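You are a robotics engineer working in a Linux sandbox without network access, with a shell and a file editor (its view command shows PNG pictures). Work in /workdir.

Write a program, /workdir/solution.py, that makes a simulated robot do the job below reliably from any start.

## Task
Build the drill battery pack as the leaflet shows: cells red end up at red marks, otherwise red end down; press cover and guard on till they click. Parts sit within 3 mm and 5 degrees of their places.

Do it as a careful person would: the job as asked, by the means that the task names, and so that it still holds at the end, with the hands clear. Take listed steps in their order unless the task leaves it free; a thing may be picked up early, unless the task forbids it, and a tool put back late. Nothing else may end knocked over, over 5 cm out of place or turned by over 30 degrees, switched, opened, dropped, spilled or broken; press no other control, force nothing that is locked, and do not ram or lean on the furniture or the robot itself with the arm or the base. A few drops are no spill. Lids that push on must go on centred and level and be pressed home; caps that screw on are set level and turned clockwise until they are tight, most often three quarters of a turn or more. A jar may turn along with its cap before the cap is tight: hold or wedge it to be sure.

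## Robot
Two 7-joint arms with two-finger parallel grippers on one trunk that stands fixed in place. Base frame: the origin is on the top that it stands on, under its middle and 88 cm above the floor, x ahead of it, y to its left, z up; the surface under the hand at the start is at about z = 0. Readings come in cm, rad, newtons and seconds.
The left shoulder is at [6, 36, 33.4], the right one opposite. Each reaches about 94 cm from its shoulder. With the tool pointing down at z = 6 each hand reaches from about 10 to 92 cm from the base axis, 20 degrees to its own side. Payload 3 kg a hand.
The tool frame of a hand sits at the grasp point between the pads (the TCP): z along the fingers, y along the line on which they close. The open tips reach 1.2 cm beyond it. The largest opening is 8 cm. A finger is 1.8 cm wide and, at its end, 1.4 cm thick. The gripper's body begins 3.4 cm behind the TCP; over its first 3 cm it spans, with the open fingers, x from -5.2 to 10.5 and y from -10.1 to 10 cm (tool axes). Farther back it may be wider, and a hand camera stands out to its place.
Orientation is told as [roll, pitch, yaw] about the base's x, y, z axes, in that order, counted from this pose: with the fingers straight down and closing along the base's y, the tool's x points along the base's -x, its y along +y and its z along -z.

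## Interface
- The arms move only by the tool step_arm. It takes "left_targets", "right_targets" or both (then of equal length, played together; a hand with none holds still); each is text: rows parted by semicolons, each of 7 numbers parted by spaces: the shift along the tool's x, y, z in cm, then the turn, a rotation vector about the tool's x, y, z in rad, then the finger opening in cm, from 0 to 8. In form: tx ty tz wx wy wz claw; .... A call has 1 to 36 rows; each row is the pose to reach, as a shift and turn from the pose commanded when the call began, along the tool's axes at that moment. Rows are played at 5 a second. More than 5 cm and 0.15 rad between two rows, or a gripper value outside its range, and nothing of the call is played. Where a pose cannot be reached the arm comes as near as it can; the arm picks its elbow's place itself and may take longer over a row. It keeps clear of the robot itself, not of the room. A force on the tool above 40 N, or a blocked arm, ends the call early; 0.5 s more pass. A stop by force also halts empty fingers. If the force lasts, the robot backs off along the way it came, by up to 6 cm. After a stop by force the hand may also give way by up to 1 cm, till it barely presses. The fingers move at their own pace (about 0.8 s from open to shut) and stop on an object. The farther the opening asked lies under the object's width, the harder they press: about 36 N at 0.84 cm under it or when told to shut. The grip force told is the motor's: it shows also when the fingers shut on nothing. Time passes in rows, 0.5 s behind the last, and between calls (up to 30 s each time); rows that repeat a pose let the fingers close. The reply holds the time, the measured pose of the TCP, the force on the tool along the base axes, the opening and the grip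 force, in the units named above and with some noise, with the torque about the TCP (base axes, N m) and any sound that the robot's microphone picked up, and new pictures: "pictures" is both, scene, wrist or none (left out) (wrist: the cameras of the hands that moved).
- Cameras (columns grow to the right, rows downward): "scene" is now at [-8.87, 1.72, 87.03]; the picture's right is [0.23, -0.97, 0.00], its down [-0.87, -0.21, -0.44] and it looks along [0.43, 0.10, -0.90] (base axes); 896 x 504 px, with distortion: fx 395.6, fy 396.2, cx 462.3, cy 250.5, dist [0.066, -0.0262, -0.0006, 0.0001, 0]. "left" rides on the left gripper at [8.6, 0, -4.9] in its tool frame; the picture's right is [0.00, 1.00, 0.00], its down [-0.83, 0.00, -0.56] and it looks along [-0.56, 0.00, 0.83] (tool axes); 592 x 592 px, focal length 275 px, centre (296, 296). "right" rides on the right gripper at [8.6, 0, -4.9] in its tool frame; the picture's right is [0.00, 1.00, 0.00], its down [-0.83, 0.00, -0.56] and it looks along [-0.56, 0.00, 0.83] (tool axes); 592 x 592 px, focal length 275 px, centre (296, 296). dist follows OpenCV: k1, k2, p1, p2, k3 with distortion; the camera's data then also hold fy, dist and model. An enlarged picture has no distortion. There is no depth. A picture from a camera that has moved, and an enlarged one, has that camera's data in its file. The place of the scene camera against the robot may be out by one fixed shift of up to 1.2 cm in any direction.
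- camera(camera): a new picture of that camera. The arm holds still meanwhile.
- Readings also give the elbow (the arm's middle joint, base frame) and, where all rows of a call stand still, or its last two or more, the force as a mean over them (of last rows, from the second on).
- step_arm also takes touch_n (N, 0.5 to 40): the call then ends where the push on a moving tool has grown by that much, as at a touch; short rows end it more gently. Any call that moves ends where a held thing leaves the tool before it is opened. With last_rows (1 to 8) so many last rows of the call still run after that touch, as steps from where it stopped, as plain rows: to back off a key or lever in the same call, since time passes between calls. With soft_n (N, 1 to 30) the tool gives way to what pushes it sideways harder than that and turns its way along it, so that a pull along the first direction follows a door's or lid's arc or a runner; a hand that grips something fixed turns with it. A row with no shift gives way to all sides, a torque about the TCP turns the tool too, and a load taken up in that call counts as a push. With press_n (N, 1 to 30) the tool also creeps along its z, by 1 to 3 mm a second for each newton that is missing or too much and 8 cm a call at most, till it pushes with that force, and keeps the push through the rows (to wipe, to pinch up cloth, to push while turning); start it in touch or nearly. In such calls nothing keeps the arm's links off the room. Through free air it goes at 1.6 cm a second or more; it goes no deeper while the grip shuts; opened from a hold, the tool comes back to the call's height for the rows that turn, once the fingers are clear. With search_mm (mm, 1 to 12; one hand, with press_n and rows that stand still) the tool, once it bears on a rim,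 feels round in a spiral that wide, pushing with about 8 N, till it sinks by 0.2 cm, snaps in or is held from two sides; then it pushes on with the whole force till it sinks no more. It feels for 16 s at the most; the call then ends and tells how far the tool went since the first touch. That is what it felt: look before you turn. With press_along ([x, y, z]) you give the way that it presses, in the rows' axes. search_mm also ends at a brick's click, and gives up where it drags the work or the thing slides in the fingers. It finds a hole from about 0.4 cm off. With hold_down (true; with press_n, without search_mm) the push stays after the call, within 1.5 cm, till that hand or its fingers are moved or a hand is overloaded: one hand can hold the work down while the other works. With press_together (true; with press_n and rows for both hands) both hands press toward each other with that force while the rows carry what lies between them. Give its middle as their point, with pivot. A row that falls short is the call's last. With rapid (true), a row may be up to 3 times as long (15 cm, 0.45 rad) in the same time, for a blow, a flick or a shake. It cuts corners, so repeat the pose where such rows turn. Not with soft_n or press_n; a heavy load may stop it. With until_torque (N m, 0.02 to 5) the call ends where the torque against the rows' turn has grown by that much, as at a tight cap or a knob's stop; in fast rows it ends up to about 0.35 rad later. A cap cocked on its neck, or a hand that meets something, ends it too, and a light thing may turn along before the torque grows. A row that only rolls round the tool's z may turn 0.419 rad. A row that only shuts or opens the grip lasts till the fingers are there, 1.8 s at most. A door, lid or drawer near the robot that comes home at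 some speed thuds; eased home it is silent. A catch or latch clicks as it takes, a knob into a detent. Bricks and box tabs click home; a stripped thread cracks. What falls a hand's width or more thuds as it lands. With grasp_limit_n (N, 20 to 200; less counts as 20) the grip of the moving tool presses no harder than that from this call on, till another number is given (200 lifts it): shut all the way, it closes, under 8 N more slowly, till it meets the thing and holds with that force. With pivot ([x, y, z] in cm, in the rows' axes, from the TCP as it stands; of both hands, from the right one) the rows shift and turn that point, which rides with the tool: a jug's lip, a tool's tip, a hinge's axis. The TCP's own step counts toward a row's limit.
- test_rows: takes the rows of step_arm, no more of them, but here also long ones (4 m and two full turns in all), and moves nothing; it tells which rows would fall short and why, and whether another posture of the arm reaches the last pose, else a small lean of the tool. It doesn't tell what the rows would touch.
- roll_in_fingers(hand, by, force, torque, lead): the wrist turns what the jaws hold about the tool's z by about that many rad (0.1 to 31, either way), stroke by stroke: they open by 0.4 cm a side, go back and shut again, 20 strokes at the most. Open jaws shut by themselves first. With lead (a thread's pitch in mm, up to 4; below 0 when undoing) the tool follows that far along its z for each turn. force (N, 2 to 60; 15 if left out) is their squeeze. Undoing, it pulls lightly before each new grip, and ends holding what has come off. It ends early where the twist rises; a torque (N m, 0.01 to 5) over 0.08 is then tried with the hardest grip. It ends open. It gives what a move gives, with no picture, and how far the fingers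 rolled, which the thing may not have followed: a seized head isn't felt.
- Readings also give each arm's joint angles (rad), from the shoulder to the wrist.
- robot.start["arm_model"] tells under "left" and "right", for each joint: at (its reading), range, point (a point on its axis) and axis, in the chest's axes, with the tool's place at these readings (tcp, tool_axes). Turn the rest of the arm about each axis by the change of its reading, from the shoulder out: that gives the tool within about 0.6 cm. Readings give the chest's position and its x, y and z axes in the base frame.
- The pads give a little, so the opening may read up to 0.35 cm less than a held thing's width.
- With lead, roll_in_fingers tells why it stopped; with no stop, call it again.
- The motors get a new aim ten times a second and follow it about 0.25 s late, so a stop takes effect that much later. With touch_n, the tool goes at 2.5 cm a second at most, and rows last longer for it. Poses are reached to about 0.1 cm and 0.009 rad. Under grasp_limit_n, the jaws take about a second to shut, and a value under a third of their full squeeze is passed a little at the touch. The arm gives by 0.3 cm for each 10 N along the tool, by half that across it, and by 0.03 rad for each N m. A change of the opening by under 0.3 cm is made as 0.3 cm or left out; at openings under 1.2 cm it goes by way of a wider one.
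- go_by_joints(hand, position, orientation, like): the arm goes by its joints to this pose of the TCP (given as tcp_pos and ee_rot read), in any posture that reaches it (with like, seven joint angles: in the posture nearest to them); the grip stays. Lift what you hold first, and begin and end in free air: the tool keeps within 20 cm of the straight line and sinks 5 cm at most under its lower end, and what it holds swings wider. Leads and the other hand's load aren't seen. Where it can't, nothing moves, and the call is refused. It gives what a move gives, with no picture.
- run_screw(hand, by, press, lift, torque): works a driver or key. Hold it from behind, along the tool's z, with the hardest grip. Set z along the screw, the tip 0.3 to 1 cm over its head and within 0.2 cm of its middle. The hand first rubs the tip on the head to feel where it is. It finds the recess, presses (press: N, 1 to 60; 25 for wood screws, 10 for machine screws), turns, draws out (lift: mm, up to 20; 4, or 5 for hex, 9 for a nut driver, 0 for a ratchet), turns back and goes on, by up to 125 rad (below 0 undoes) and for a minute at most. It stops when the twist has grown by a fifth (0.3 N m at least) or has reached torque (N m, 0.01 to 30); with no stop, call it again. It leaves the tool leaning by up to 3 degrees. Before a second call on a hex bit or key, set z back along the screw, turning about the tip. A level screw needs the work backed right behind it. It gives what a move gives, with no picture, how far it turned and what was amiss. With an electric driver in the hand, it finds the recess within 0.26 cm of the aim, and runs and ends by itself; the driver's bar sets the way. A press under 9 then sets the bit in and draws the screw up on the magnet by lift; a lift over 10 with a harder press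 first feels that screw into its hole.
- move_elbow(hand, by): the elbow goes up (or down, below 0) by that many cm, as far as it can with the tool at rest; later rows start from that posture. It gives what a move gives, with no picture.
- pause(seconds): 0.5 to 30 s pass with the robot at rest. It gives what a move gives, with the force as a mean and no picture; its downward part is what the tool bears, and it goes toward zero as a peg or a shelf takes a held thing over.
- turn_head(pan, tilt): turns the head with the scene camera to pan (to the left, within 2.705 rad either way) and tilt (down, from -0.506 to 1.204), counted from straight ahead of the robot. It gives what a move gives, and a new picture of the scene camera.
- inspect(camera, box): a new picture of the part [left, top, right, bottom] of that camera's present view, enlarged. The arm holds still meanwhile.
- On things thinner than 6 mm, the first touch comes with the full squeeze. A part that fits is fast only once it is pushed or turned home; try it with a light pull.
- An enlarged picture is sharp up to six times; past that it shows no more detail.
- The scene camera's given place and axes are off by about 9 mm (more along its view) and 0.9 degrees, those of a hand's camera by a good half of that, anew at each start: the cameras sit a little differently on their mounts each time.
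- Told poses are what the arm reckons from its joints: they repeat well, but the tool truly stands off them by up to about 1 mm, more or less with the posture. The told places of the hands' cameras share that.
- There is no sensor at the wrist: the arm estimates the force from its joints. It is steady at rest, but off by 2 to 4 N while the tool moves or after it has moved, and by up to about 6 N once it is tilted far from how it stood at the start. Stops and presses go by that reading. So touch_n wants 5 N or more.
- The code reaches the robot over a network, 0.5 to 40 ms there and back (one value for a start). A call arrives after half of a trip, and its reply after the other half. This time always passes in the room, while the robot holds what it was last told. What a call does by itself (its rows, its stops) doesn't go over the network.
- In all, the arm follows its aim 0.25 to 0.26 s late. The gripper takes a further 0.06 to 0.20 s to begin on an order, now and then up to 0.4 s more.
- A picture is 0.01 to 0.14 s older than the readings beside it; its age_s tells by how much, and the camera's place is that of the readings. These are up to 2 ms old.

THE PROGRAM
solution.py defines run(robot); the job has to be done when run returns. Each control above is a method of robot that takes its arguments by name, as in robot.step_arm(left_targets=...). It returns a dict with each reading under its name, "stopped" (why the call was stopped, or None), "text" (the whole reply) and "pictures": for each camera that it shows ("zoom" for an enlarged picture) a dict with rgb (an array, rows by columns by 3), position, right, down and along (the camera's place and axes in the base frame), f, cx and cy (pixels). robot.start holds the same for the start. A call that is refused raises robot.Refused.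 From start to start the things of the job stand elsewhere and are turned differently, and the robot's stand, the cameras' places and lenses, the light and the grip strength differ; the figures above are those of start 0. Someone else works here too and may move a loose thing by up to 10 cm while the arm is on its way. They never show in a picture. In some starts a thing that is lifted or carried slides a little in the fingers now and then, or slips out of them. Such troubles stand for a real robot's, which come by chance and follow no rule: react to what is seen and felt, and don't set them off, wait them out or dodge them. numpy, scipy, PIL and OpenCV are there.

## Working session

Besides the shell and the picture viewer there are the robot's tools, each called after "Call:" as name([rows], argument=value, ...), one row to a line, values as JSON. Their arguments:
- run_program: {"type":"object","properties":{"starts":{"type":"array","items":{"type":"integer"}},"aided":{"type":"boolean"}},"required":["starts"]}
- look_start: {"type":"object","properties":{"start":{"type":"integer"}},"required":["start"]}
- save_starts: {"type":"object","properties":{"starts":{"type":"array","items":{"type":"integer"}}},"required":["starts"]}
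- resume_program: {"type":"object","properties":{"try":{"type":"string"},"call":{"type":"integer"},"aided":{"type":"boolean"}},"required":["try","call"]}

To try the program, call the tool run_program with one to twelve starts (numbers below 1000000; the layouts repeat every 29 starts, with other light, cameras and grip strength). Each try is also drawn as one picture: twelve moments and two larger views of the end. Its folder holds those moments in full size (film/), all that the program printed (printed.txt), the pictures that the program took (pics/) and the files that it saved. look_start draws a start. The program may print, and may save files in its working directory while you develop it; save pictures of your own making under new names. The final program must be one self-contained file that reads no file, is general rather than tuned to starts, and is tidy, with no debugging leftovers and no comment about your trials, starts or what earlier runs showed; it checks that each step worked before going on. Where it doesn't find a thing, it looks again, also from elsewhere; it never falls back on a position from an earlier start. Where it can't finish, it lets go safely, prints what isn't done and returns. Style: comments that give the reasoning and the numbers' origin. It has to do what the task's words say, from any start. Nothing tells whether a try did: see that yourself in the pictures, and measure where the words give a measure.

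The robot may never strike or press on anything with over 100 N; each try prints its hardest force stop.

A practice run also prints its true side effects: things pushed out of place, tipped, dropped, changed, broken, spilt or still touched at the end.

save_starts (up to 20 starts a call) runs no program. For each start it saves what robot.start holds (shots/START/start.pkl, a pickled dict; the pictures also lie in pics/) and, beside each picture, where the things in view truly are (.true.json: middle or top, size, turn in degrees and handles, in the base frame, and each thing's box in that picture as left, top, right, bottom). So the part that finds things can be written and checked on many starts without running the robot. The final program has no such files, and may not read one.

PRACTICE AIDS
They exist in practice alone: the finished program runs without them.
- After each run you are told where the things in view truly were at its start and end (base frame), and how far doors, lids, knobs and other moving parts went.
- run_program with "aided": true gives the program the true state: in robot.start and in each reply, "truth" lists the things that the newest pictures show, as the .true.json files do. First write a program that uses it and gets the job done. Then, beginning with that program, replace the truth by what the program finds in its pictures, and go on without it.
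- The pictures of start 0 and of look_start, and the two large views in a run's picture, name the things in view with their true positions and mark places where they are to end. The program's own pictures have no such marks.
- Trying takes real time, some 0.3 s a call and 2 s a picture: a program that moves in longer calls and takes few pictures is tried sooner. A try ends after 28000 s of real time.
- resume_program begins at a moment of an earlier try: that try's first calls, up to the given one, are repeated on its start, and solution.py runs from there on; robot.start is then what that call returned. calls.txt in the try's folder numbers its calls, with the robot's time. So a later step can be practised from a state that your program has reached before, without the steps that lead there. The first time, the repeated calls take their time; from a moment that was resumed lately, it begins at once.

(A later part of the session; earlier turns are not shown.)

```bash
cd /workdir && cat src/a_base.py src/b_view.py
```

```text
"""Build the drill battery pack: back row, front row, link plate, cover, guard.

Lengths are in cm and angles in rad; a pose is a 4 x 4 matrix in the base frame.
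All measuring is done with the hand cameras, which are first calibrated on the case.
"""
from collections import namedtuple
from copy import copy
from functools import lru_cache
from itertools import product

import cv2
import numpy as np
from scipy import ndimage
from scipy.optimize import least_squares
from scipy.spatial import cKDTree
from scipy.spatial.transform import Rotation

PI = np.pi

# Sizes of the parts, measured by fitting outlines to calibrated pictures. "Half" sizes run from
# the middle. A part's frame lies in the middle of its underside, with x along its length and
# pointing to the end with the tower. The case's frame lies in its top face, the cell's in its
# middle with z pointing to the red end.
BOARD_TOP = 0.9                     # the job board's thickness; the bench is z = 0
CASE_TOP, CASE_HALF = 3.3, (8.2, 3.8)
PITCH, ROW, POCKET_HALF = 2.64, 2.07, 1.17
MARK_HALF = (1.14, 0.863)           # a red and a white mark together
PIN_X, PIN_TOP = 7.1, 3.3
CELL_R, CELL_HALF, BEVEL = 1.1, 2.15, 0.1
BAND, CONTACT_R = 1.29, (0.88, 0.45)  # where the red starts; the contacts on the green and the red end
PLATE_HALF, PLATE_THICK = (7.7, 3.4), 0.3
TOWER_X, TOWER_HALF, TOWER_TOP = 2.6, (1.3, 1.1), 4.5
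COVER_HALF, COVER_TOP = (8.55, 4.15), 5.0
CHIMNEY_HALF, CHIMNEY_BORE, CHIMNEY_TOP = (1.7, 1.5), (1.4, 1.2), 7.2
GUARD_HALF, GUARD_TOP = (1.7, 1.5), 1.5

# Each part as upright prisms: middle (x), half size, corner radius, bottom, top, colour.
SHAPES = {
    'cell': [(0, (CELL_R, CELL_R), CELL_R, -CELL_HALF, CELL_HALF, 'cell')],
    'plate': [(0, PLATE_HALF, 0.43, 0, PLATE_THICK, 'blue'), (TOWER_X, TOWER_HALF, 0.05, PLATE_THICK, TOWER_TOP, 'dark')],
    'cover': [(0, COVER_HALF, 0.52, 0, COVER_TOP, 'red'), (TOWER_X, CHIMNEY_HALF, 0.05, COVER_TOP, CHIMNEY_TOP, 'red')],
    'guard': [(0, GUARD_HALF, 0.28, 0, GUARD_TOP, 'yellow')],
    'case': [(0, (8.5, 4.1), 0.4, -2.4, -1.1, 'dark'), (0, CASE_HALF, 0.4, -1.1, 0, 'dark')]
            + [(x, (0.3, 0.3), 0.3, 0, PIN_TOP, 'dark') for x in (-PIN_X, PIN_X)],
}
# The fittings in the case's frame: x range, y range and top above the bench.
BOARD = ((-34.5, 34.5), (-7.1, 15.2), BOARD_TOP)
TRAY = ((-33.8, -9.0), (2.6, 12.8), 1.45)
JIG = ((-9.9, 9.9), (-5.4, 5.4), 2.1)
CASE = ((-8.2, 8.2), (-3.8, 3.8), CASE_TOP)

# The hand, from the robot's data sheet.
TIP = 1.2                           # the fingertips reach this far beyond the TCP
DOWN = np.diag([-1.0, 1.0, -1.0])   # the tool's axes at roll, pitch, yaw = 0
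CAMERA_PLACE = np.array([8.6, 0.0, -4.9])
CAMERA_AXES = Rotation.from_matrix([[0, -0.8267, -0.5627], [1, 0, 0], [0, -0.5627, 0.8267]]).as_matrix()


class Trouble(Exception):
    """A step did not work out; the text says which."""


# ---------------------------------------------------------------- geometry

def pose(place=(0, 0, 0), axes=np.eye(3)):
    result = np.eye(4)
    result[:3, :3], result[:3, 3] = axes, place
    return result


def shift(x=0.0, y=0.0, z=0.0):
    return pose((x, y, z))


def turn(x=0.0, y=0.0, z=0.0):
    return pose(axes=Rotation.from_rotvec([x, y, z]).as_matrix())


def step(six):
    """The pose made of a shift and a rotation vector."""
    return pose(six[:3], cv2.Rodrigues(np.array(six[3:6], float))[0])


def between(start, end):
    """The shift and rotation vector from one pose to another, along the first one's axes."""
    change = inverse(start) @ end
    return np.r_[change[:3, 3], Rotation.from_matrix(change[:3, :3]).as_rotvec()]


def spun(frame, count):
    return [frame @ turn(z=2 * PI * k / count) for k in range(count)]


def inverse(frame):
    return pose(-frame[:3, :3].T @ frame[:3, 3], frame[:3, :3].T)


def apply(frame, points):
    return np.asarray(points, float) @ frame[:3, :3].T + frame[:3, 3]


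def apply_all(frames, points):
    return points @ frames[:, :3, :3].transpose(0, 2, 1) + frames[:, None, :3, 3]


def unit(vector):
    return vector / np.maximum(np.linalg.norm(vector, axis=-1, keepdims=True), 1e-9)


def length(vector):
    return float(np.linalg.norm(vector))


def heading(frame):
    return float(np.arctan2(frame[1, 0], frame[0, 0]))


def tool_pose(place, yaw=0.0, pitch=0.0):
    return shift(*place) @ turn(z=yaw) @ turn(y=pitch) @ pose(axes=DOWN)


def at_height(frame, z):
    return shift(z=z - frame[2, 3]) @ frame


def block(xs, ys, zs, gap=0.6):
    """Points that fill the box with these ranges, no farther apart than gap."""
    axes = [np.linspace(low, high, int(np.ceil(abs(high - low) / gap)) + 1) for low, high in (xs, ys, zs)]
    return np.stack(np.meshgrid(*axes, indexing='ij'), -1).reshape(-1, 3)


# ---------------------------------------------------------------- pictures

def ramp(value, low, high):
    return np.clip((value - low) / (high - low), 0, 1)


def tint(rgb, name):
    """How much white-balanced pixels show a colour, from 0 to 1. Ratios keep shadows out of it."""
    r, g, b = rgb[..., 0] + 6, rgb[..., 1] + 6, rgb[..., 2] + 6     # the 6 damps noise in the dark
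    if name == 'green':
        return ramp(g / np.maximum(r, b), 1.08, 1.28)
    if name == 'red':
        return ramp((r - g) / r - 2 * np.maximum(g - b, 0) / r, 0.1, 0.26)
    if name == 'blue':
        return ramp(b / np.maximum(r, 0.9 * g), 1.12, 1.35)
    if name == 'yellow':
        return ramp(g / b, 1.65, 2.05) * ramp(g / r, 0.66, 0.74) * ramp(r / g, 0.92, 1.0)
    if name == 'grey':
        return ramp(np.ptp(rgb, axis=-1) / g, 0.3, 0.2)
    if name == 'cell':
        return np.maximum(tint(rgb, 'green'), tint(rgb, 'red'))
    if name == 'dark':
        return ramp(np.maximum(np.maximum(r, g), b), 100, 70)
    raise ValueError(name)


def finger_blocks(opening):
    """Corners of the pads and of the slanting links behind them, in the tool frame."""
    pad = [(x, y, z) for x in (-0.9, 0.9) for y in (-0.1, 1.4) for z in (-0.9, TIP)]
    link = [(x, y, z) for x in (-1.0, 1.0) for y, z in ((0.8, -0.9), (1.5, 0.0), (1.2, -3.6), (3.0, -2.4), (3.0, -3.6))]
    return [(np.array(part) + (0, opening / 2, 0)) * (1, side, 1) for part in (pad, link) for side in (1, -1)]


class View:
    """A hand camera's picture, with the pose of the tool that it was taken from."""

    def __init__(self, picture, tool, opening, camera):
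        self.raw = picture['rgb']
        self.focal = float(picture['f'])
        self.centre = np.array([picture['cx'], picture['cy']]) - 0.5    # arrays count from a pixel's middle
        self.tool, self.opening, self.camera = tool, opening, camera
        self.cache = {}

    @property
    def frame(self):
        return self.tool @ self.camera.mount

    def pixels(self, local):
        return local[..., :2] / np.maximum(local[..., 2:], 0.3) * self.focal + self.centre

    def project(self, points):
        return self.pixels(apply(inverse(self.frame), points))

    def colours(self, pixels):
        return sample(self.raw, pixels) * self.camera.balance

    def layer(self, name):
        """The tint of the whole picture. It is kept as bytes, for a survey has many layers of many views."""
        if name not in self.cache:
            layer = tint(self.raw * self.camera.balance, name)
            if name != 'dark':                          # in the case's pockets the grain takes on all colours
                layer = layer * ramp(self.raw.max(2), 22, 40)
            if name == 'cell':                          # its grey contacts lie next to its colours
                near = cv2.dilate(cv2.blur(layer, (3, 3)), np.ones((21, 21))) > 0.7
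                layer = np.maximum(layer, near * self.layer('grey') * (1 - self.layer('dark')))
            self.cache[name] = np.uint8(255 * layer + 0.5)
        return self.cache[name] / np.float32(255)

    def hue(self):
        """The logarithms of red to green and of green to blue."""
        return -np.diff(np.log(cv2.blur(self.raw * self.camera.balance, (2, 2)) + 6), axis=2)

    def region(self, points):
        """1 within the picture of the points' convex hull."""
        mask = np.zeros(self.raw.shape[:2], np.uint8)
        local = apply(inverse(self.frame), points)
        if (local[:, 2] > 0.5).any():
            cv2.fillConvexPoly(mask, cv2.convexHull(np.int32(self.pixels(local[local[:, 2] > 0.5]).round())), 1)
        return mask

    def to_grid(self, image, corner, grain, shape, z):
        """The picture laid onto a level grid at height z, with rows along x and columns along y."""
        lens = np.array([[self.focal, 0, self.centre[0]], [0, self.focal, self.centre[1]], [0, 0, 1]])
        grid = np.array([[0, grain, corner[0]], [grain, 0, corner[1]], [0, 0, z], [0, 0, 1]])
        mode = cv2.INTER_NEAREST if image.dtype == np.uint8 else cv2.INTER_LINEAR
        return cv2.warpPerspective(image, lens @ inverse(self.frame)[:3] @ grid, shape[::-1], flags=cv2.WARP_INVERSE_MAP + mode)

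    def open_part(self):
        """1 where the picture is not covered by the hand's own fingers or body."""
        if 'open' not in self.cache:
            body = block((-2.2, 2.2), (-10, 10), (-3.6, -3.4), 20)
            mask = np.float32(sum(self.region(apply(self.tool, part)) for part in finger_blocks(self.opening) + [body]) == 0)
            self.cache['open'] = cv2.erode(mask, np.ones((5, 5)), borderValue=0)
        return self.cache['open']

    def shows(self, pixels):
        return sample(self.open_part(), pixels) > 0.99


def sample(image, pixels):
    """The image's values at pixel places of any shape; zero outside it."""
    flat = pixels.reshape(-1, 2).astype(np.float32)
    width = 4096                                        # OpenCV's maps must stay under 32767 a side
    padded = np.zeros((-(-max(len(flat), 1) // width) * width, 2), np.float32)
    padded[:len(flat)] = flat
    values = cv2.remap(image, padded.reshape(-1, width, 2), None, cv2.INTER_LINEAR)
    return values.reshape((-1,) + image.shape[2:])[:len(flat)].reshape(pixels.shape[:-1] + image.shape[2:])


class Camera:
    """What is learnt about one hand camera: its pose on the tool and its white balance."""

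    def __init__(self):
        self.mount = pose(CAMERA_PLACE, CAMERA_AXES)
        self.balance = np.ones(3, np.float32)


# ---------------------------------------------------------------- outlines and their fit
# An outline is a list of (points, tangents, colour). Seen from the camera, the named colour lies
# to the left of the tangent. 'dark' and 'light' ask for a step in brightness instead.

def rounded_box(middle, half, radius, z, colour, gap=0.4):
    """The rim of a level rounded rectangle, counter-clockwise from above."""
    points, tangents = [], []
    for quarter in range(4):
        a, b = half if quarter % 2 == 0 else half[::-1]
        along = np.linspace(-1, 1, int(2 * (b - radius) / gap) + 3)[1:-1] * (b - radius)
        arc = np.linspace(0, PI / 2, int(1.6 * radius / gap + 0.5) + 2)[1:-1]
        side = np.r_[np.c_[np.full(len(along), a), along],
                     np.c_[a - radius + radius * np.cos(arc), b - radius + radius * np.sin(arc)]]
        direction = np.r_[np.tile([0, 1], (len(along), 1)), np.c_[-np.sin(arc), np.cos(arc)]]
        spin = turn(z=quarter * PI / 2)[:2, :2].T
        points.append(side @ spin + middle)
        tangents.append(direction @ spin)
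    points, tangents = np.concatenate(points), np.concatenate(tangents)
    return np.c_[points, np.full(len(points), z)], np.c_[tangents, np.zeros(len(points))], colour


CASE_OUTLINE = ([rounded_box((k * PITCH, 0), MARK_HALF, 0, 0, 'light') for k in range(-2, 3)]
                + [rounded_box((k * PITCH, y), (POCKET_HALF,) * 2, 0.73, 0, 'dark')
                   for k in range(-2, 3) for y in (-ROW, ROW)]
                + [rounded_box((0, 0), CASE_HALF, 0.4, 0, 'any')])


def corner_points(prism):
    """Points on the rounded corners of a prism's plan."""
    x, half, radius = prism[:3]
    angles = np.arange(0.025, 2 * PI, 0.05)
    ring = np.c_[np.cos(angles), np.sin(angles)]
    return np.sign(ring) * np.subtract(half, radius) + radius * ring + (x, 0)


def hull_points(prism, frame):
    plan = corner_points(prism)[::4]
    return apply(frame, np.r_[np.c_[plan, np.full(len(plan), prism[3])], np.c_[plan, np.full(len(plan), prism[4])]])


def silhouette(prism, eye):
    """The edges of a prism between the faces that the eye sees and those that it does not."""
    x, half, radius, low, high, colour = prism
    points, tangents, _ = rounded_box((x, 0), half, radius, 0, colour, 0.25 if half[0] < 2 else 0.5)
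    facing = np.cross(eye - points, tangents)[:, 2] > 0
    pieces = [(points[facing != seen] + (0, 0, z), tangents[facing != seen] * (way if seen else -way), colour)
              for z, seen, way in ((high, eye[2] > high, 1), (low, eye[2] < low, -1))]
    if facing.any() and high - low > 1:
        plan, heights = corner_points(prism), np.arange(low + 0.25, high - 0.2, 0.25)
        bearing = np.angle(((plan - eye[:2]) @ (1, 1j)) / (x - eye[:2] @ (1, 1j)))
        for spot, way in ((plan[bearing.argmin()], 1), (plan[bearing.argmax()], -1)):
            pieces.append((np.c_[np.tile(spot, (len(heights), 1)), heights], np.tile((0, 0, way), (len(heights), 1)), colour))
    return pieces


def cell_outline(eye, focal):
    """A cell's bevelled silhouette, the edge of its red band and the contact on the end in view."""
    pieces = silhouette(SHAPES['cell'][0], eye)
    for points, tangents, _ in pieces[:2]:              # of the bevel's two circles the outer one shows
        normals = np.cross(tangents, eye - points)
        narrow = abs(normals[:, 2]) > np.linalg.norm(normals[:, :2], axis=1)
        points *= np.where(narrow[:, None], (1 - BEVEL / CELL_R, 1 - BEVEL / CELL_R, 1), (1, 1, 1 - BEVEL / CELL_HALF))
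    points, tangents, _ = rounded_box((0, 0), (CELL_R,) * 2, CELL_R, BAND, 'red', 0.25)
    near = np.cross(unit(eye - points), tangents)[:, 2] > 0.15
    pieces.append((points[near], tangents[near], 'red'))
    end = np.sign(eye[2])
    radius = CONTACT_R[int(end > 0)]
    if (CELL_R - radius) * focal / length(eye) < 3.5:   # so thin a ring round the contact is a blur
        del pieces[int(end < 0)]
    elif abs(eye[2]) - CELL_HALF > 0.3 * length(eye):
        points, tangents, _ = rounded_box((0, 0), (radius,) * 2, radius, end * CELL_HALF, 'cell', 0.25)
        pieces.append((points, -end * tangents, 'cell'))
    return pieces


def outline_of(kind, eye, focal):
    """A part's outline for an eye at this place in the part's frame."""
    if kind == 'case':
        return CASE_OUTLINE
    if kind == 'cell':
        return cell_outline(eye, focal)
    pieces = [piece for prism in SHAPES[kind] for piece in silhouette(prism, eye)]
    if kind == 'cover':
        pieces.append(rounded_box((TOWER_X, 0), CHIMNEY_BORE, 0, CHIMNEY_TOP, 'dark', 0.25))
    return pieces


def find_edges(view, frame, kind, reach, floor, coloured):
    """Looks for the edge of each outline point above the floor, within reach (cm) across it.

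    Returns the points in view, the edges' normals in the picture, the edges' places along those
    normals, and which of them were found.
    """
    to_camera = inverse(view.frame) @ frame
    outline = outline_of(kind, inverse(to_camera)[:3, 3], view.focal)
    points = np.concatenate([piece[0] for piece in outline])
    tangents = np.concatenate([piece[1] for piece in outline])
    names = np.concatenate([[piece[2]] * len(piece[0]) for piece in outline])
    local = apply(to_camera, points)
    spots = view.pixels(local)
    along = unit(view.pixels(apply(to_camera, points + 0.01 * tangents)) - spots)
    normals = along[:, ::-1] * (-1, 1)                  # these point away from the named colour
    keep = (local[:, 2] > 1) & (apply(frame, points)[:, 2] > floor)
    keep &= view.shows(spots + 3 * normals) & view.shows(spots - 3 * normals)
    points, names, spots, along, normals = points[keep], names[keep], spots[keep], along[keep], normals[keep]
    if not keep.any():
        return points, normals, np.zeros(0), np.zeros(0, bool)
    width = np.clip(reach * view.focal / np.median(local[keep, 2]), 2, 40)
    offsets = np.arange(-int(width) - 3, int(width) + 3.1, 0.5)
    across = spots[:, None] + normals[:, None] * offsets[:, None]
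    profile = sum(view.colours(across + k * along[:, None]) for k in (-1.5, 0, 1.5)) / 3
    # Steps are taken over 2 px; the colours on both sides are read 2.5 px from the edge.
    strength = np.linalg.norm(profile[:, 7:-3] - profile[:, 3:-7], axis=2)
    inner, outer, offsets = profile[:, :-10], profile[:, 10:], offsets[5:-5]
    fits = np.ones_like(strength)
    for name in set(names):
        rows = names == name
        if name in ('dark', 'light'):
            brighter = inner[rows].max(2) > outer[rows].max(2)
            fits[rows] = brighter == (name == 'light')
        elif name != 'any' and coloured:
            fits[rows] = tint(inner[rows], name) * (1 - 0.8 * tint(outer[rows], name))
    peak = (strength[:, 1:-1] >= strength[:, :-2]) & (strength[:, 1:-1] > strength[:, 2:])
    peak &= strength[:, 1:-1] > (5 if coloured else 15)     # without a colour to tell them, edges must stand out from the grain
    peak &= view.shows(across[:, 6:-6]) & (fits[:, 1:-1] > 0.12)
    merit = peak * np.sqrt(strength[:, 1:-1]) * fits[:, 1:-1] / (1 + (offsets[1:-1] / width) ** 2)
    best, each = merit.argmax(1) + 1, np.arange(len(points))
    before, top, after = (strength[each, best + k] for k in (-1, 0, 1))
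    fine = 0.25 * (before - after) / np.minimum(before - 2 * top + after, -1e-6)    # the parabola's crest
    return points, normals, (spots * normals).sum(1) + offsets[best] + fine, merit.max(1) > 0


def fit_part(views, kind, guess, spread, reaches=(0.5, 0.25, 0.12), axes=np.eye(3), floor=-9.0, coloured=True):
    """Moves a part from the guessed pose until its outline lies on the pictures' edges.

    spread tells how far it is expected from there: three shifts and three turns, along axes.
    Returns the pose and the share of the outline in view that has an edge within 0.06 cm or 1 px.
    """
    spread, x, hinge = np.asarray(spread, float), np.zeros(6), pose(guess[:3, 3], axes)
    part = inverse(hinge) @ guess
    for reach in reaches:
        edges, scale, total = [], [], 0
        for view in views:
            to_hinge = inverse(view.frame) @ hinge
            points, normals, places, found = find_edges(view, hinge @ step(x) @ part, kind, reach, floor, coloured)
            edges.append((view, to_hinge, apply(part, points[found]), normals[found], places[found]))
            scale.append(view.focal / apply(to_hinge @ step(x) @ part, points[found])[:, 2])
            total += len(points)
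        scale = np.concatenate(scale)
        if len(scale) < 12:
            return guess, 0.0

        def misses(x):
            move = step(x)
            return np.concatenate([(view.pixels(apply(to_hinge @ move, points)) * normals).sum(1) - places
                                   for view, to_hinge, points, normals, places in edges])

        slope = np.array([misses(x + 1e-4 * row) - misses(x) for row in np.eye(6)]).T / 1e-4
        for tolerance in (reach / 2, reach / 4, reach / 6, reach / 6):
            # Cauchy weights. Neighbouring points err together, so each counts as 1 px of noise.
            miss = misses(x)
            weight = 1 / (1 + (miss / np.maximum(tolerance * scale, 0.5)) ** 2)
            x = x - np.linalg.solve(slope.T * weight @ slope + np.diag(spread ** -2),
                                    slope.T * weight @ miss + x / spread ** 2)
    return hinge @ step(x) @ part, float((abs(misses(x)) < np.maximum(0.06 * scale, 1)).sum() / total)


def calibrate(camera, sightings):
    """Sets the camera's mount so that the sightings (view, case's pose in the camera's frame) agree.

    Returns the level case's pose and the typical disagreement that is left, in cm.
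    """
    nominal = pose(CAMERA_PLACE, CAMERA_AXES)
    first = sightings[0][0].tool @ nominal @ sightings[0][1]
    guess = shift(*first[:2, 3], CASE_TOP) @ turn(z=heading(first))
    spots = block((-6, 6), (-3, 3), (0, 0), 6)

    def misses(x):
        case, mount = guess @ step([*x[:3], 0, 0, x[3]]), nominal @ step(x[4:])
        return np.array([np.cross(unit(apply(seen, spots)), apply(inverse(view.tool @ mount) @ case, spots))
                         for view, seen in sightings])

    # The data sheet's mount errors are 5 mm and half a degree; the case's height is known well.
    # A good sighting is right to 0.03, and arcsinh keeps a bad one from counting for much more.
    spread = np.array([2, 2, 0.05, 0.2] + [0.6] * 3 + [0.01] * 3)
    x = least_squares(lambda x: np.r_[np.arcsinh(misses(x).ravel() / 0.03), x / spread], np.zeros(10), x_scale=spread).x
    camera.mount = nominal @ step(x[4:])
    for view, _ in sightings:
        view.cache.pop('open', None)
    return guess @ step([*x[:3], 0, 0, x[3]]), np.median(np.linalg.norm(misses(x), axis=2))


def find_case(view, around, span):
    """Matches the bright strip of marks on its dark block against the picture, laid flat."""
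    grain = 0.15
    ticks = np.arange(-span, span, grain)
    x, y = np.meshgrid(around[0] + ticks, around[1] + ticks, indexing='ij')
    spots = view.project(np.dstack([x, y, np.full_like(x, CASE_TOP)]))
    flat = np.where(view.shows(spots), np.sqrt(view.colours(spots).max(2)), 12).astype(np.float32)
    u, v = np.meshgrid(*[np.arange(-60, 61) * grain] * 2, indexing='ij')
    best = (0.0, None)
    for yaw in np.radians(np.arange(-135, -44, 3)):     # its label faces the robot, give or take
        a, b = u * np.cos(yaw) + v * np.sin(yaw), v * np.cos(yaw) - u * np.sin(yaw)
        face = (abs(a) < CASE_HALF[0] - 0.3) & (abs(b) < CASE_HALF[1] - 0.3)
        marks = (abs(a) < 2.5 * PITCH) & (abs(b) < MARK_HALF[1]) & (abs((a / PITCH + 0.5) % 1 - 0.5) < MARK_HALF[0] / PITCH)
        pattern = np.where(face, marks - marks[face].mean(), 0).astype(np.float32)
        mean, power = (cv2.filter2D(image, -1, np.float32(face / face.sum())) for image in (flat, flat ** 2))
        match = cv2.filter2D(flat, -1, pattern / length(pattern)) / np.sqrt(face.sum() * (power - mean ** 2 + 1))
        spot = np.unravel_index(match.argmax(), match.shape)
        if match[spot] > best[0]:
            best = (match[spot], shift(x[spot], y[spot], CASE_TOP) @ turn(z=yaw))
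    return best[1] if best[0] > 0.6 else None


def mark_colours(views, case):
    """The colour of each pocket's mark, by (column, row); read beside its printed sign."""
    colours = {}
    for column, row in product(range(-2, 3), (-1, 1)):
        spots = apply(case, [(column * PITCH + x, row * 0.43, 0) for x in (-0.8, -0.65, 0.65, 0.8)])
        seen = [view.colours(view.project(spots))[view.shows(view.project(spots))] for view in views]
        colours[column, row] = np.median(np.concatenate(seen), axis=0)
    return colours
```

```bash
cd /workdir && cat src/c_scene.py
```

```text
# ---------------------------------------------------------------- finding the parts

CORNER, EXTENT = np.array([4.0, -46.0]), np.array([70.0, 116.0])    # the stretch of bench that the arms work on
FAR_SIDE = 54                       # behind this x stand tall machines with levers, so swings stay short of it
COUNTS = {'cover': 1, 'plate': 1, 'guard': 1, 'cell': 10}
VOXEL = 0.3                         # fine enough to tell two cells apart that touch
HOLLOW = 1.25                       # rim over middle in brightness: 1 on the guard's closed side, 1.5 and more on its open one
# The turns with which a part can rest flat, each as well as its flipped twin.
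RESTS = {'cell': [(0, 0, 0), (PI / 2, 0, 0)], 'guard': [(0, 0, 0), (PI / 2, 0, 0), (0, PI / 2, 0)],
         'plate': [(0, 0, 0)], 'cover': [(0, 0, 0)]}
RESTING = [0.5, 0.5, 0.03, 0.004, 0.004, 0.15]      # the spread of a fit in which a part may only slide and turn on its ground


class Part:
    def __init__(self, kind, frame):
        self.kind, self.frame = kind, frame

    @property
    def upright(self):
        return abs(self.frame[2, 2]) > 0.97


def probes(kind, grow):
    """A few rings of points round a part's main body, this far outside its walls."""
    _, half, radius, low, high, _ = SHAPES[kind][0]
    heights = np.linspace(low + 0.2 * (high - low), high - 0.1, 2 if high - low < 2 else 3)
    return np.concatenate([rounded_box((0, 0), np.add(half, grow), max(radius + grow, 0), z, '', 0.6 * half[1])[0]
                           for z in heights])


def middle(kind):
    """The middle of a part's main body, in its frame."""
    return shift(z=np.mean(SHAPES[kind][0][3:5]))


def find_lumps(masks, size):
    """The spots up to 9 over the bench at which the views' masks agree on a thing of this half size, and how well.

    A part is a small lump of its colour. Larger things of that colour fill its surroundings too.
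    """
    shape = tuple(int(n) for n in EXTENT / VOXEL)
    sums = np.zeros((*shape, int(9 / VOXEL), 2), np.float32)
    for view, mask in masks.items():
        image = np.dstack([mask * view.open_part(), view.open_part()])
        for level in range(sums.shape[2]):
            sums[:, :, level] += view.to_grid(image, CORNER, VOXEL, shape, level * VOXEL)
    volume = sums[..., 0] / np.maximum(sums[..., 1], 2)     # one view alone proves nothing
    lumps = (ndimage.uniform_filter(volume, (int(1.4 * size[1] / VOXEL),) * 2 + (5,))
             - 0.8 * ndimage.uniform_filter(volume, int((2 * size[0] + 2.4) / VOXEL)))
    return np.argwhere(lumps > 0.3) * VOXEL + (*CORNER, 0), lumps[lumps > 0.3]


def contrast(masks, bodies, width):
    """For a batch of convex point sets, how much more of the views' masks lies this far inside their silhouettes than outside."""
    ways, total = np.array([way[:2, 0] for way in spun(np.eye(4), 12)]).T, 0
    for view, mask in masks.items():
        spots = view.project(bodies)
        corners = np.take_along_axis(spots, (spots @ ways).argmax(1)[..., None], 1)
        outline = np.concatenate([corners, (corners + np.roll(corners, 1, 1)) / 2], 1)
        out = unit(outline - outline.mean(1, keepdims=True)) * width * view.focal / length(view.frame[:3, 3] - bodies[0, 0])
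        total += (sample(mask, outline - out) - 0.7 * sample(mask, outline + out)).mean(1)
    return total


def shown(views, points, colour):
    """The share of these points that have the colour, in the views that hold them."""
    values = [sample(view.layer(colour), view.project(points))[view.shows(view.project(points))] for view in views]
    return np.concatenate(values + [[0]]).mean()


def ring(radius, z):
    return rounded_box((0, 0), (radius, radius), radius, z, '')[0]


def flipped(kind, frame):
    return frame @ middle(kind) @ turn(x=PI) @ inverse(middle(kind))


def redness(views, frame):
    """How red the end of a cell looks that its z points to."""
    return shown(views, apply(frame, ring(0.85, CELL_HALF - 0.3)), 'red')


def hollowness(views, frame):
    """How much brighter than its middle the rim of the guard's underside looks, or None if no view shows that side."""
    rim, within = (apply(frame, rounded_box((0, 0), np.subtract(GUARD_HALF, inset), 0.1, 0, '')[0]) for inset in (0.15, 0.6))
    ratios = [np.median(view.colours(view.project(rim))[:, 0]) / np.median(view.colours(view.project(within))[:, 0] + 1)
              for view in views if unit(view.frame[:3, 3] - frame[:3, 3]) @ frame[:3, 2] < -0.35]
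    return np.median(ratios) if ratios else None


def right_way(views, kind, frame):
    """A pose or its flipped twin, as the pictures tell: a cell's z points to its red end, the guard's to its closed side."""
    upper, lower = sorted((frame, flipped(kind, frame)), key=lambda each: -each[2, 2])
    if kind == 'cell':                                  # of a standing cell only the upper end is sure to show
        return upper if redness(views, upper) > (0.4 if upper[2, 2] > 0.7 else redness(views, lower)) else lower
    if kind == 'guard':
        return max((upper, lower), key=lambda each: hollowness(views, each) or HOLLOW)
    return upper


def bare_wood(view, on_board, bench, board):
    """Where a picture shows the bench or the board, given their hues.

    Shade, glare and warm sunlight only scale a hue: the bench's by 0.75 to 2.1. Paper stays under 0.7.
    """
    hue = view.hue()

    def like(reference, low, high):
        scale = hue @ reference / (reference @ reference)
        return (scale > low) & (scale < high) & (np.linalg.norm(hue - scale[..., None] * reference, axis=2) < 0.06)

    return like(bench, 0.72, 2.1) | on_board & like(board, 0.7, 1.22)


class Scene:
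    """What is known of the bench: the case, the loose parts, and a height map of all other things."""

    GRAIN = 0.15
    LEVELS = np.r_[0.25:10:0.25, 10:18.1:1]             # close together where the hand passes

    def __init__(self, case):
        self.case, self.parts = case, []
        self.packed = {}                                # the parts that are in the pack, by step
        self.shape = tuple(int(n) for n in EXTENT / self.GRAIN)
        self.places = CORNER + self.GRAIN * np.indices(self.shape).transpose(1, 2, 0)
        self.free = np.tile(self.inside(BOARD, self.places), (len(self.LEVELS), 1, 1))    # the board holds only the job
        self.hues, self.others = None, None

    def inside(self, fitting, places, margin=0.0):
        (x0, x1), (y0, y1), _ = fitting
        x, y = np.moveaxis((np.asarray(places)[..., :2] - self.case[:2, 3]) @ self.case[:2, :2], -1, 0)
        return (x > x0 - margin) & (x < x1 + margin) & (y > y0 - margin) & (y < y1 + margin)

    def floor(self, part):
        """The height under which a part's outline is hidden: cells stand in the tray's pockets."""
        return TRAY[2] + 0.4 if part.kind == 'cell' and part.upright and self.inside(TRAY, part.frame[:3, 3]) else -9

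    def guess_pose(self, masks, kind, place, rest):
        """A rough pose for a part near a place, by a random search that narrows round by round.

        It rests flat in the given way, or with no rest given, anyhow and at any height.
        """
        random, prism, count = np.random.default_rng(0), SHAPES[kind][0], 200 if rest else 1000
        size, body = prism[1][0], apply(inverse(middle(kind)), hull_points(prism, np.eye(4))[::3])
        turns = (Rotation.from_rotvec(np.outer(random.uniform(-PI, PI, count), (0, 0, 1)))
                 * Rotation.from_rotvec(np.resize(rest or RESTS[kind], (count, 3))))
        places = place + random.normal(size=(count, 3)) * 0.3 * size
        frames = np.tile(np.eye(4), (count, 1, 1))
        # Standing or leaning, a cell may be down in a pocket.
        grounds = [BOARD] + [CASE] * bool(rest) + [TRAY] * bool(rest and (kind != 'cell' or any(rest)))
        for noise in (0.6, 0.45, 0.3, 0.2, 0.15, 0.1):
            jolts = random.normal(size=(2, count, 3)) * noise
            turns = Rotation.from_rotvec(jolts[0] / size * (not rest, not rest, 1)) * turns
            frames[:, :3, :3], frames[:, :3, 3] = turns.as_matrix(), places + jolts[1]
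            bodies = apply_all(frames, body)
            gaps = (bodies[..., 2] - np.max([ground[2] * self.inside(ground, bodies, -0.3) for ground in grounds], 0)).min(1)
            frames[:, 2, 3] -= gaps if rest else np.minimum(gaps, 0)
            scores = contrast(masks, apply_all(frames, body), noise + 0.1)
            scores[np.linalg.norm(frames[:, :2, 3] - place[:2], axis=1) > 0.6 * size + 1] = 0   # that would be a neighbour
            best = np.resize(np.argsort(-scores)[:count // 15], count)
            turns, places = turns[best], frames[best, :3, 3]
        return frames[best[0]] @ inverse(middle(kind))

    def settle(self, masks, kind, place):
        """Fits a part near a place. Returns the pose and the share of its outline that was found.

        A guess may be turned by a half or a quarter. Resting flat is preferred to leaning.
        """
        masks = {view: mask for view, mask in masks.items() if view.shows(view.project(place))}
        views, best = list(masks), (None, -1)
        for rest in RESTS[kind] + [None]:
            if best[1] > (0.7 if rest else 0.78):
                continue
            needed = best[1] + 0.1 * (not rest)
            guess = right_way(views, kind, self.guess_pose(masks, kind, place, rest))
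            for start in [guess] if kind == 'cell' else [guess, guess @ turn(z=PI / 2 if kind == 'guard' else PI)]:
                frame, share = fit_part(views, kind, start, RESTING if rest else [0.8] * 3 + [0.3] * 3,
                                        (0.7, 0.5, 0.35, 0.2, 0.12), floor=self.floor(Part(kind, start)))
                if share > max(needed, best[1]):
                    best = frame, share
        # Some corner of a larger thing may well match the outline in two views, but not in more.
        return right_way(views, kind, best[0]) if kind == 'guard' else best[0], best[1] - 0.2 * (len(views) < 3)

    def refit(self, view, part):
        """Fits a known part to one close view; what rests flat keeps its height."""
        flat = abs(part.frame[2, :3]).max() > 0.9998 or part.kind == 'cell' and abs(part.frame[2, 2]) < 0.02
        spread = RESTING if flat else [0.4, 0.4, 0.12, 0.04, 0.04, 0.1]
        best = part.frame, 0.0
        for x, y in ((0, 0), (0.8, 0), (-0.8, 0), (0, 0.8), (0, -0.8)):     # a fit only draws in from 0.6
            if best[1] < 0.7:
                fit = fit_part([view], part.kind, shift(x, y) @ part.frame, spread, (0.6, 0.3, 0.15, 0.1), floor=self.floor(part))
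                best = max(best, fit, key=lambda each: each[1])
        return best

    def find(self, views, kind, count):
        """Adds up to count parts of this kind that the views show, the surest first."""
        if count <= 0:
            return
        _, size, _, _, _, colour = SHAPES[kind][0]
        marks = apply(self.case, block((-7, 7), (-1.1, 1.1), (0, 0), 20))       # their red and white are no cell's
        masks = {view: np.where(view.region(marks), view.layer('green'), view.layer(colour)) if kind == 'cell' else view.layer(colour)
                 for view in views}
        places, lumps = find_lumps(masks, size)

        def explain(frame):
            body = skin(kind, 0.8)
            lumps[(abs(apply(inverse(frame), places) - (body.max(0) + body.min(0)) / 2) < np.ptp(body, axis=0) / 2 + 0.6).all(-1)] = 0

        known, fits = [part.frame for part in [*self.parts, *self.packed.values()] if part.kind == kind], []
        for frame in known:
            explain(frame)
        for _ in range(count + 12):
            if not lumps.any() or sum(share > 0.7 for _, share in fits) == count:
                break
            place = places[lumps.argmax()]
            lumps[np.linalg.norm((places - place) * (1, 1, 0.5), axis=-1) < size[1] + 0.3] = 0
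            if kind == 'cell' and shown(views, place + probes(kind, 0) - (0, 0, 1.5), 'green') < 0.02:
                continue
            frame, share = self.settle(masks, kind, place)
            if kind == 'cell' and not (redness(views, frame) > 0.3 if frame[2, 2] > -0.7 else
                                       shown(views, apply(frame, ring(0.4, -CELL_HALF)), 'grey') > 0.4):
                continue                                # it shows neither its red end nor the contact on the other
            # Wrong guesses score about 0.3 and right ones 0.8, or less where something hides them.
            if share > (0.45 if kind == 'cell' else 0.6) and all(length(frame[:3, 3] - other[:3, 3]) > 1.9 for other in known):
                fits.append((frame, share))
                known.append(frame)
                explain(frame)
        self.parts += [Part(kind, frame) for frame, _ in sorted(fits, key=lambda fit: -fit[1])[:count]]

    def carve(self, views):
        """Marks as free all the air that a camera has looked through, onto bare wood or a known part."""
        board = apply(at_height(self.case, BOARD_TOP), block(*BOARD[:2], (0, 0), 1))
        around = apply(at_height(self.case, 0), block(*np.add(BOARD[:2], (-6, 6)), (0, 0), 1))
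        if self.hues is None:                           # most of the board, and of the strip round it, is bare
            self.hues = [np.median(np.concatenate([sample(view.hue(), view.project(spots))[view.shows(view.project(spots))]
                                                   for view in views]), axis=0)
                         for spots in (around[~self.inside(BOARD, around, 1)], board[~self.inside(TRAY, board)])]
        for view in views:
            clear = bare_wood(view, view.region(board) > 0, *self.hues)
            for part in self.parts:
                for prism in SHAPES[part.kind]:
                    clear |= (view.region(hull_points(prism, part.frame)) > 0) & (view.layer(prism[5]) > 0.3)
            # The majority decides: specks and seams are no things, and blurred edges are no wood.
            clear = cv2.medianBlur(np.uint8(clear), 5) * np.uint8(view.open_part())
            for z, free in zip(self.LEVELS, self.free):
                free |= view.to_grid(clear, CORNER, self.GRAIN, self.shape, z) > 0
        tops = np.r_[0, self.LEVELS[:0:-1]]             # by the highest level that is filled, counted from above
        heights = np.where(self.free.all(0), 0, tops[np.argmin(self.free[::-1], axis=0)])
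        # What fills the top level counts as high as the shoulders. If it is 6 broad and at the back, it is a tall machine.
        broad = cv2.morphologyEx(np.uint8(~self.free[-1]), cv2.MORPH_OPEN, np.ones((41, 41)))
        heights = np.where(self.free[-1], heights, np.where(broad * self.places[..., 0] > FAR_SIDE - 3, 99, 33))
        # Needles are no things either. What is left grows by one more grain, as blur lets each view carve a little too much.
        self.others = cv2.dilate(cv2.erode(np.float32(heights), np.ones((5, 5))), np.ones((7, 7)))


@lru_cache(maxsize=None)
def skin(kind, gap):
    """Points all over a part's faces, about gap apart."""
    rings = []
    for x, half, radius, low, high, _ in SHAPES[kind]:
        walls = [(0, z) for z in np.linspace(low, high, int((high - low) / gap) + 2)]
        for inset, z in walls + list(product(np.arange(0, min(half), gap), (low, high))):
            rings.append(rounded_box((x, 0), np.subtract(half, inset), max(radius - inset, 0), z, '', gap)[0])
    return np.concatenate(rings)


def finger_points(opening):
    """Points on the pads and on the links that slant outward behind them, in the tool frame."""
    slant = block((-1, 1), (1.4, 1.4), (-3.4, -0.5), 0.7)
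    slant[:, 1] -= 0.55 * (slant[:, 2] + 0.5)
    one = np.r_[block((-0.9, 0.9), (0, 1.4), (-0.9, TIP), 0.7), slant] + (0, opening / 2, 0)
    return np.r_[one, one * (1, -1, 1)]


# The rest of the hand, measured in the other hand's pictures and by touch: the body's underside
# and walls, the box on its back, the camera on its bracket, and the flange.
HAND_POINTS = np.concatenate(
    [block((-1.9, 1.9), (-10.1, 10.1), (-3.4, -3.4), 0.8)]
    + [block((x, x), (-10.1, 10.1), (z, z), 1.0) for half, z in ((2.4, -5), (3.2, -8), (3.2, -10)) for x in (-half, half)]
    + [block((-5.2, -2), (-1.6, 1.6), (-4.4, -4.4), 0.8), block((-5.2, -5.2), (-1.6, 1.6), (-8, -4.4), 0.8),
       apply(pose(CAMERA_PLACE, CAMERA_AXES), block((-1.05, 1.05), (-1.05, 1.05), (-2.9, -0.7), 0.8)),
       block((3, 8), (0, 0), (-6, -6))]
    + [rounded_box((0, 0), (r, r), r, z, '', 1.5)[0] for r, z in ((4.5, -10.3), (8, -12.5), (8, -15))])


class Chart:
    """The heights of everything on the bench, widened by a few margins.

    Nothing counts as open underneath, so a pose that is clear can be reached straight from above.
    """

    MARGINS = (0.15, 0.3, 0.6, 1.2, 2.1)

    def __init__(self, scene, lifted=()):
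        self.grain, heights = scene.GRAIN, scene.others.copy()
        for fitting in (BOARD, TRAY, JIG):
            heights = np.maximum(heights, np.float32(fitting[2] * scene.inside(fitting, scene.places)))
        self.shape = heights.shape
        for part in [Part('case', scene.case), *scene.packed.values(), *(part for part in scene.parts if part not in lifted)]:
            points = apply(part.frame, skin(part.kind, 0.1))
            np.maximum.at(heights.reshape(-1), self.index(points), np.float32(points[:, 2]))
        self.layers = []
        for more in np.diff(self.MARGINS, prepend=0):
            size = 2 * int(round(more / self.grain)) + 1
            heights = cv2.dilate(heights, cv2.getStructuringElement(cv2.MORPH_ELLIPSE, (size, size)))
            self.layers.append(heights.reshape(-1))

    def index(self, points):
        cells = np.int32((points[..., :2] - CORNER) / self.grain + 0.5)
        return np.clip(cells[..., 0], 0, self.shape[0] - 1) * self.shape[1] + np.clip(cells[..., 1], 0, self.shape[1] - 1)

    def room(self, points, headroom=0.8):
        """How many of the margins each set of points keeps: sideways, and times headroom upward."""
        index = self.index(points)
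        return sum((points[..., 2] - layer[index]).min(-1) > 0.1 + headroom * margin
                   for layer, margin in zip(self.layers, self.MARGINS))
```

```bash
cd /workdir && cat src/dev_inject.py; cat tmp/slips.py | head -30; python tmp/slips.py | cut -c1-190 | tail -50
```

```text
# ======== dev: rehearse the recovery by letting go of parts on purpose
DROPS = {}
_draw = Job.draw_out
def draw_out(s, arm):
    _draw(s, arm)
    if not DROPS:
        rng = DROPS['rng'] = np.random.default_rng(int(s.robot.start['pictures']['left']['rgb'].sum()))
        DROPS.update(cell=[int(k) for k in rng.choice(10, 2, replace=False)], guard=[0], plate=[0] * (rng.random() < .3), cover=[0] * (rng.random() < .3), n={})
    kind, rng = arm.load.kind, DROPS['rng']
    n = DROPS['n'][kind] = DROPS['n'].get(kind, -1) + 1
    if n in DROPS[kind]:
        top = at_height(arm.aim, rng.uniform(10, 16))
        s.glide(arm, top, pace=4)
        if kind == 'cell' and rng.random() < .35:
            s.travel(arm, pose(s.scene.case[:3, 3] + (rng.uniform(-2, 2), rng.uniform(-6, 6), 12), arm.aim[:3, :3]))
        log(' DROP', kind, arm.tool[:3, 3])
        arm.grip = arm.hold.width + 1.0
        arm.glide(shift(z=2) @ arm.aim @ turn(*rng.normal(size=3) * .05))
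        arm.set_grip(0); s.check_load(arm)
Job.draw_out = draw_out
import glob,re
for f in sorted(glob.glob('runs/0[2-9]*/log.txt')):
    L=open(f).read().split('\n'); prev=None; pend=None
    for i,l in enumerate(L):
        if 'TROUBLE' in l and 'slipped' in l:
            m=re.search(r'\[([^\]]*)\]',L[i-1]); pend=(l.split()[2],m.group(1) if m else '',L[i-1].split()[2])
        if l.startswith(' found'):
            cur=eval(l[l.index('['):])
            if pend and (l.startswith(' found True') or not any(x.startswith(' found') for x in L[i+1:i+25])):
                new=[c for c in cur if not prev or not any(c[0]==p[0] and abs(c[1]-p[1])+abs(c[2]-p[2])<1 and abs(c[3]-p[3])<.3 for p in prev)]
                print(f[5:17],pend,l[7:11],new,'' if 'END' in L[-2] else 'cut'); pend=None
            if not pend: prev=cur
029_start165 ('cell', '38.41 29.23 16.08', 'step') True [('ce', 40.9, 28.9, 0.22)] 
029_start165 ('plate', ' 23.97 -11.08  15.93', 'step') True [('pl', 23.1, -10.3, 1.0)] 
029_start171 ('cell', '32.32 39.56 15.84', 'step') True [('ce', 32.5, 37.0, -1.0)] 
033_start174 ('cell', '31.85 49.72 13.9 ', 'step') True [('ce', 30.9, 50.7, -1.0)] 
033_start182 ('cell', '34.51 12.25 15.66', 'go_b') True [('ce', 24.8, -9.2, 1.0), ('ce', 34.6, 12.4, 1.0)] 
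033_start188 ('cell', '38.45 29.24 15.78', 'step') True [('ce', 36.0, 27.1, -1.0)] 
033_start200 ('guard', '28.15 22.64 16.12', 'go_b') True [('gu', 52.5, 56.6, 1.0)] 
034_start7/l ('cell', '32.29 24.32 13.27', 'step') True [('ce', 33.8, 35.6, -1.0), ('ce', 32.1, 23.8, -1.0)] cut
035_start0/l ('cell', '32.29 29.19 13.72', 'step') True [('ce', 32.9, 31.0, 0.0), ('ce', 31.8, 36.3, 0.0)] 
035_start0/l ('cell', '45.98 39.24 13.25', 'step') True [] 
035_start0/l ('guard', '41.17  5.12 12.91', 'step') True [] 
035_start11/ ('cell', '28.54 30.51 15.28', 'step') True [('ce', 34.5, 46.8, 0.0)] 
035_start11/ ('cell', '27.73  9.19 17.94', 'step') Fals [] 
035_start12/ ('cell', '38.56 29.2  16.61', 'step') True [] 
035_start12/ ('cell', '32.32 39.36 16.13', 'step') True [('ce', 32.3, 35.5, 0.0)] 
035_start12/ ('cell', '36.16  9.77 36.75', 'go_b') True [('ce', 40.9, 14.4, 0.0)] 
035_start12/ ('guard', '36.22 18.79 14.29', 'step') True [] 
035_start12/ ('cover', ' 37.42 -11.84  14.58', 'step') True [('gu', 29.4, -16.1, 1.0)] 
035_start12/ ('guard', '30.12 -8.36 17.1 ', 'go_b') True [('gu', 29.8, -10.9, 1.0)] 
035_start4/l ('cell', '26.23  9.93 17.98', 'step') Fals [] 
035_start4/l ('cell', '28.75 34.55 14.81', 'step') Fals [('ce', 27.4, 31.1, 0.08)] 
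035_start5/l ('cell', '32.2  24.01 16.14', 'step') True [('ce', 33.3, 24.1, -0.89)] 
035_start5/l ('cell', '28.18 44.14 15.66', 'step') True [('ce', 34.4, 24.1, 0.0)] 
035_start5/l ('guard', '45.   44.66 15.53', 'step') True [('gu', 49.1, 45.0, 1.0)] 
035_start6/l ('cell', '27.64 17.04 18.04', 'step') True [('ce', 6.8, 24.9, -0.0)] 
035_start6/l ('cell', '32.26 34.45 16.01', 'step') True [('ce', 13.0, 67.7, -0.0)] 
035_start6/l ('cell', '42.1  46.59 15.11', 'step') True [] 
038_start189 ('cell', '32.24 39.55 15.92', 'step') True [('ce', 36.6, 41.2, 0.0)] 
038_start190 ('cell', '38.52 34.37 15.92', 'step') True [('ce', 36.1, 35.7, 0.0)] 
038_start190 ('cover', ' 37.46 -11.89  15.97', 'step') True [('co', 37.3, -11.3, 1.0)] 
038_start191 ('cell', '29.92 33.85 15.99', 'step') True [] 
039_start197 ('cell', '38.57 29.17 15.97', 'step') True [('ce', 36.3, 32.0, 0.0)] 
039_start197 ('cell', '32.35 39.48 16.04', 'step') True [] 
039_start198 ('cell', '44.3  28.73 16.03', 'step') True [('ce', 47.3, 26.0, 0.0)] 
039_start198 ('plate', ' 19.54 -16.    22.01', 'step') True [('pl', 17.7, -16.5, 1.0), ('gu', 26.2, 23.4, 1.0)] 
039_start199 ('cell', '46.72 35.01 25.34', 'step') True [('ce', 45.1, 17.7, 0.0)] 
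039_start212 ('plate', '21.06 -8.02 31.9 ', 'go_b') True [('pl', 21.6, -6.9, 1.0)] 
039_start213 ('cell', '32.4  29.54 16.06', 'step') True [('co', 48.4, 25.0, 1.0), ('ce', 36.6, 25.4, -0.0)] 
041_start234 ('cell', '32.36 39.47 15.95', 'step') True [('ce', 32.3, 43.3, 0.0)] 
041_start235 ('cell', '32.31 23.99 16.06', 'step') True [('gu', 24.3, -1.3, 1.0), ('ce', 32.6, 30.9, 0.04), ('ce', 30.0, 24.8, -0.21)] 
041_start235 ('cell', '38.5  34.44 16.03', 'step') True [('ce', 37.4, 30.1, -0.0), ('ce', 12.9, 29.7, 0.0)] 
041_start235 ('cell', '32.24 44.69 16.03', 'step') True [('ce', 36.0, 45.3, 0.0)] 
041_start240 ('cell', '31.7  13.39 16.58', 'go_b') True [('ce', 24.9, -9.0, 1.0), ('ce', 34.5, 15.9, 0.0)] 
041_start240 ('cell', '24.8  -8.95 16.01', 'step') True [('ce', 26.5, -10.4, 0.0)] 
041_start245 ('cell', '32.19 39.54 29.99', 'step') True [('ce', 34.5, 21.6, 0.21)] 
041_start260 ('cell', '32.36 39.51 30.03', 'step') True [('ce', 33.6, 24.9, -1.0)] 
042_start265 ('cell', '32.19 44.76 16.04', 'step') True [('ce', 44.0, 53.1, -0.0)] 
042_start271 ('cell', '29.03 17.97 16.  ', 'step') True [('co', 38.0, -20.1, 1.0), ('ce', 25.9, 16.7, 0.0)] 
042_start271 ('cell', '44.53 13.43 15.61', 'step') True [('ce', 45.2, 13.7, -1.0)] 
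042_start271 ('cell', '45.25 13.65 14.89', 'step') True [('ce', 49.4, 15.9, 0.0)] 
```

```bash
cd /workdir && cat src/[a-f]_*.py | awk '{n=length($0); if(n>120)a++; if(n>130)b++; if(n>140)c++; if(n>m)m=n} END{print a,b,c,m,NR}'
```

```text
63 8 1 141 2010
```

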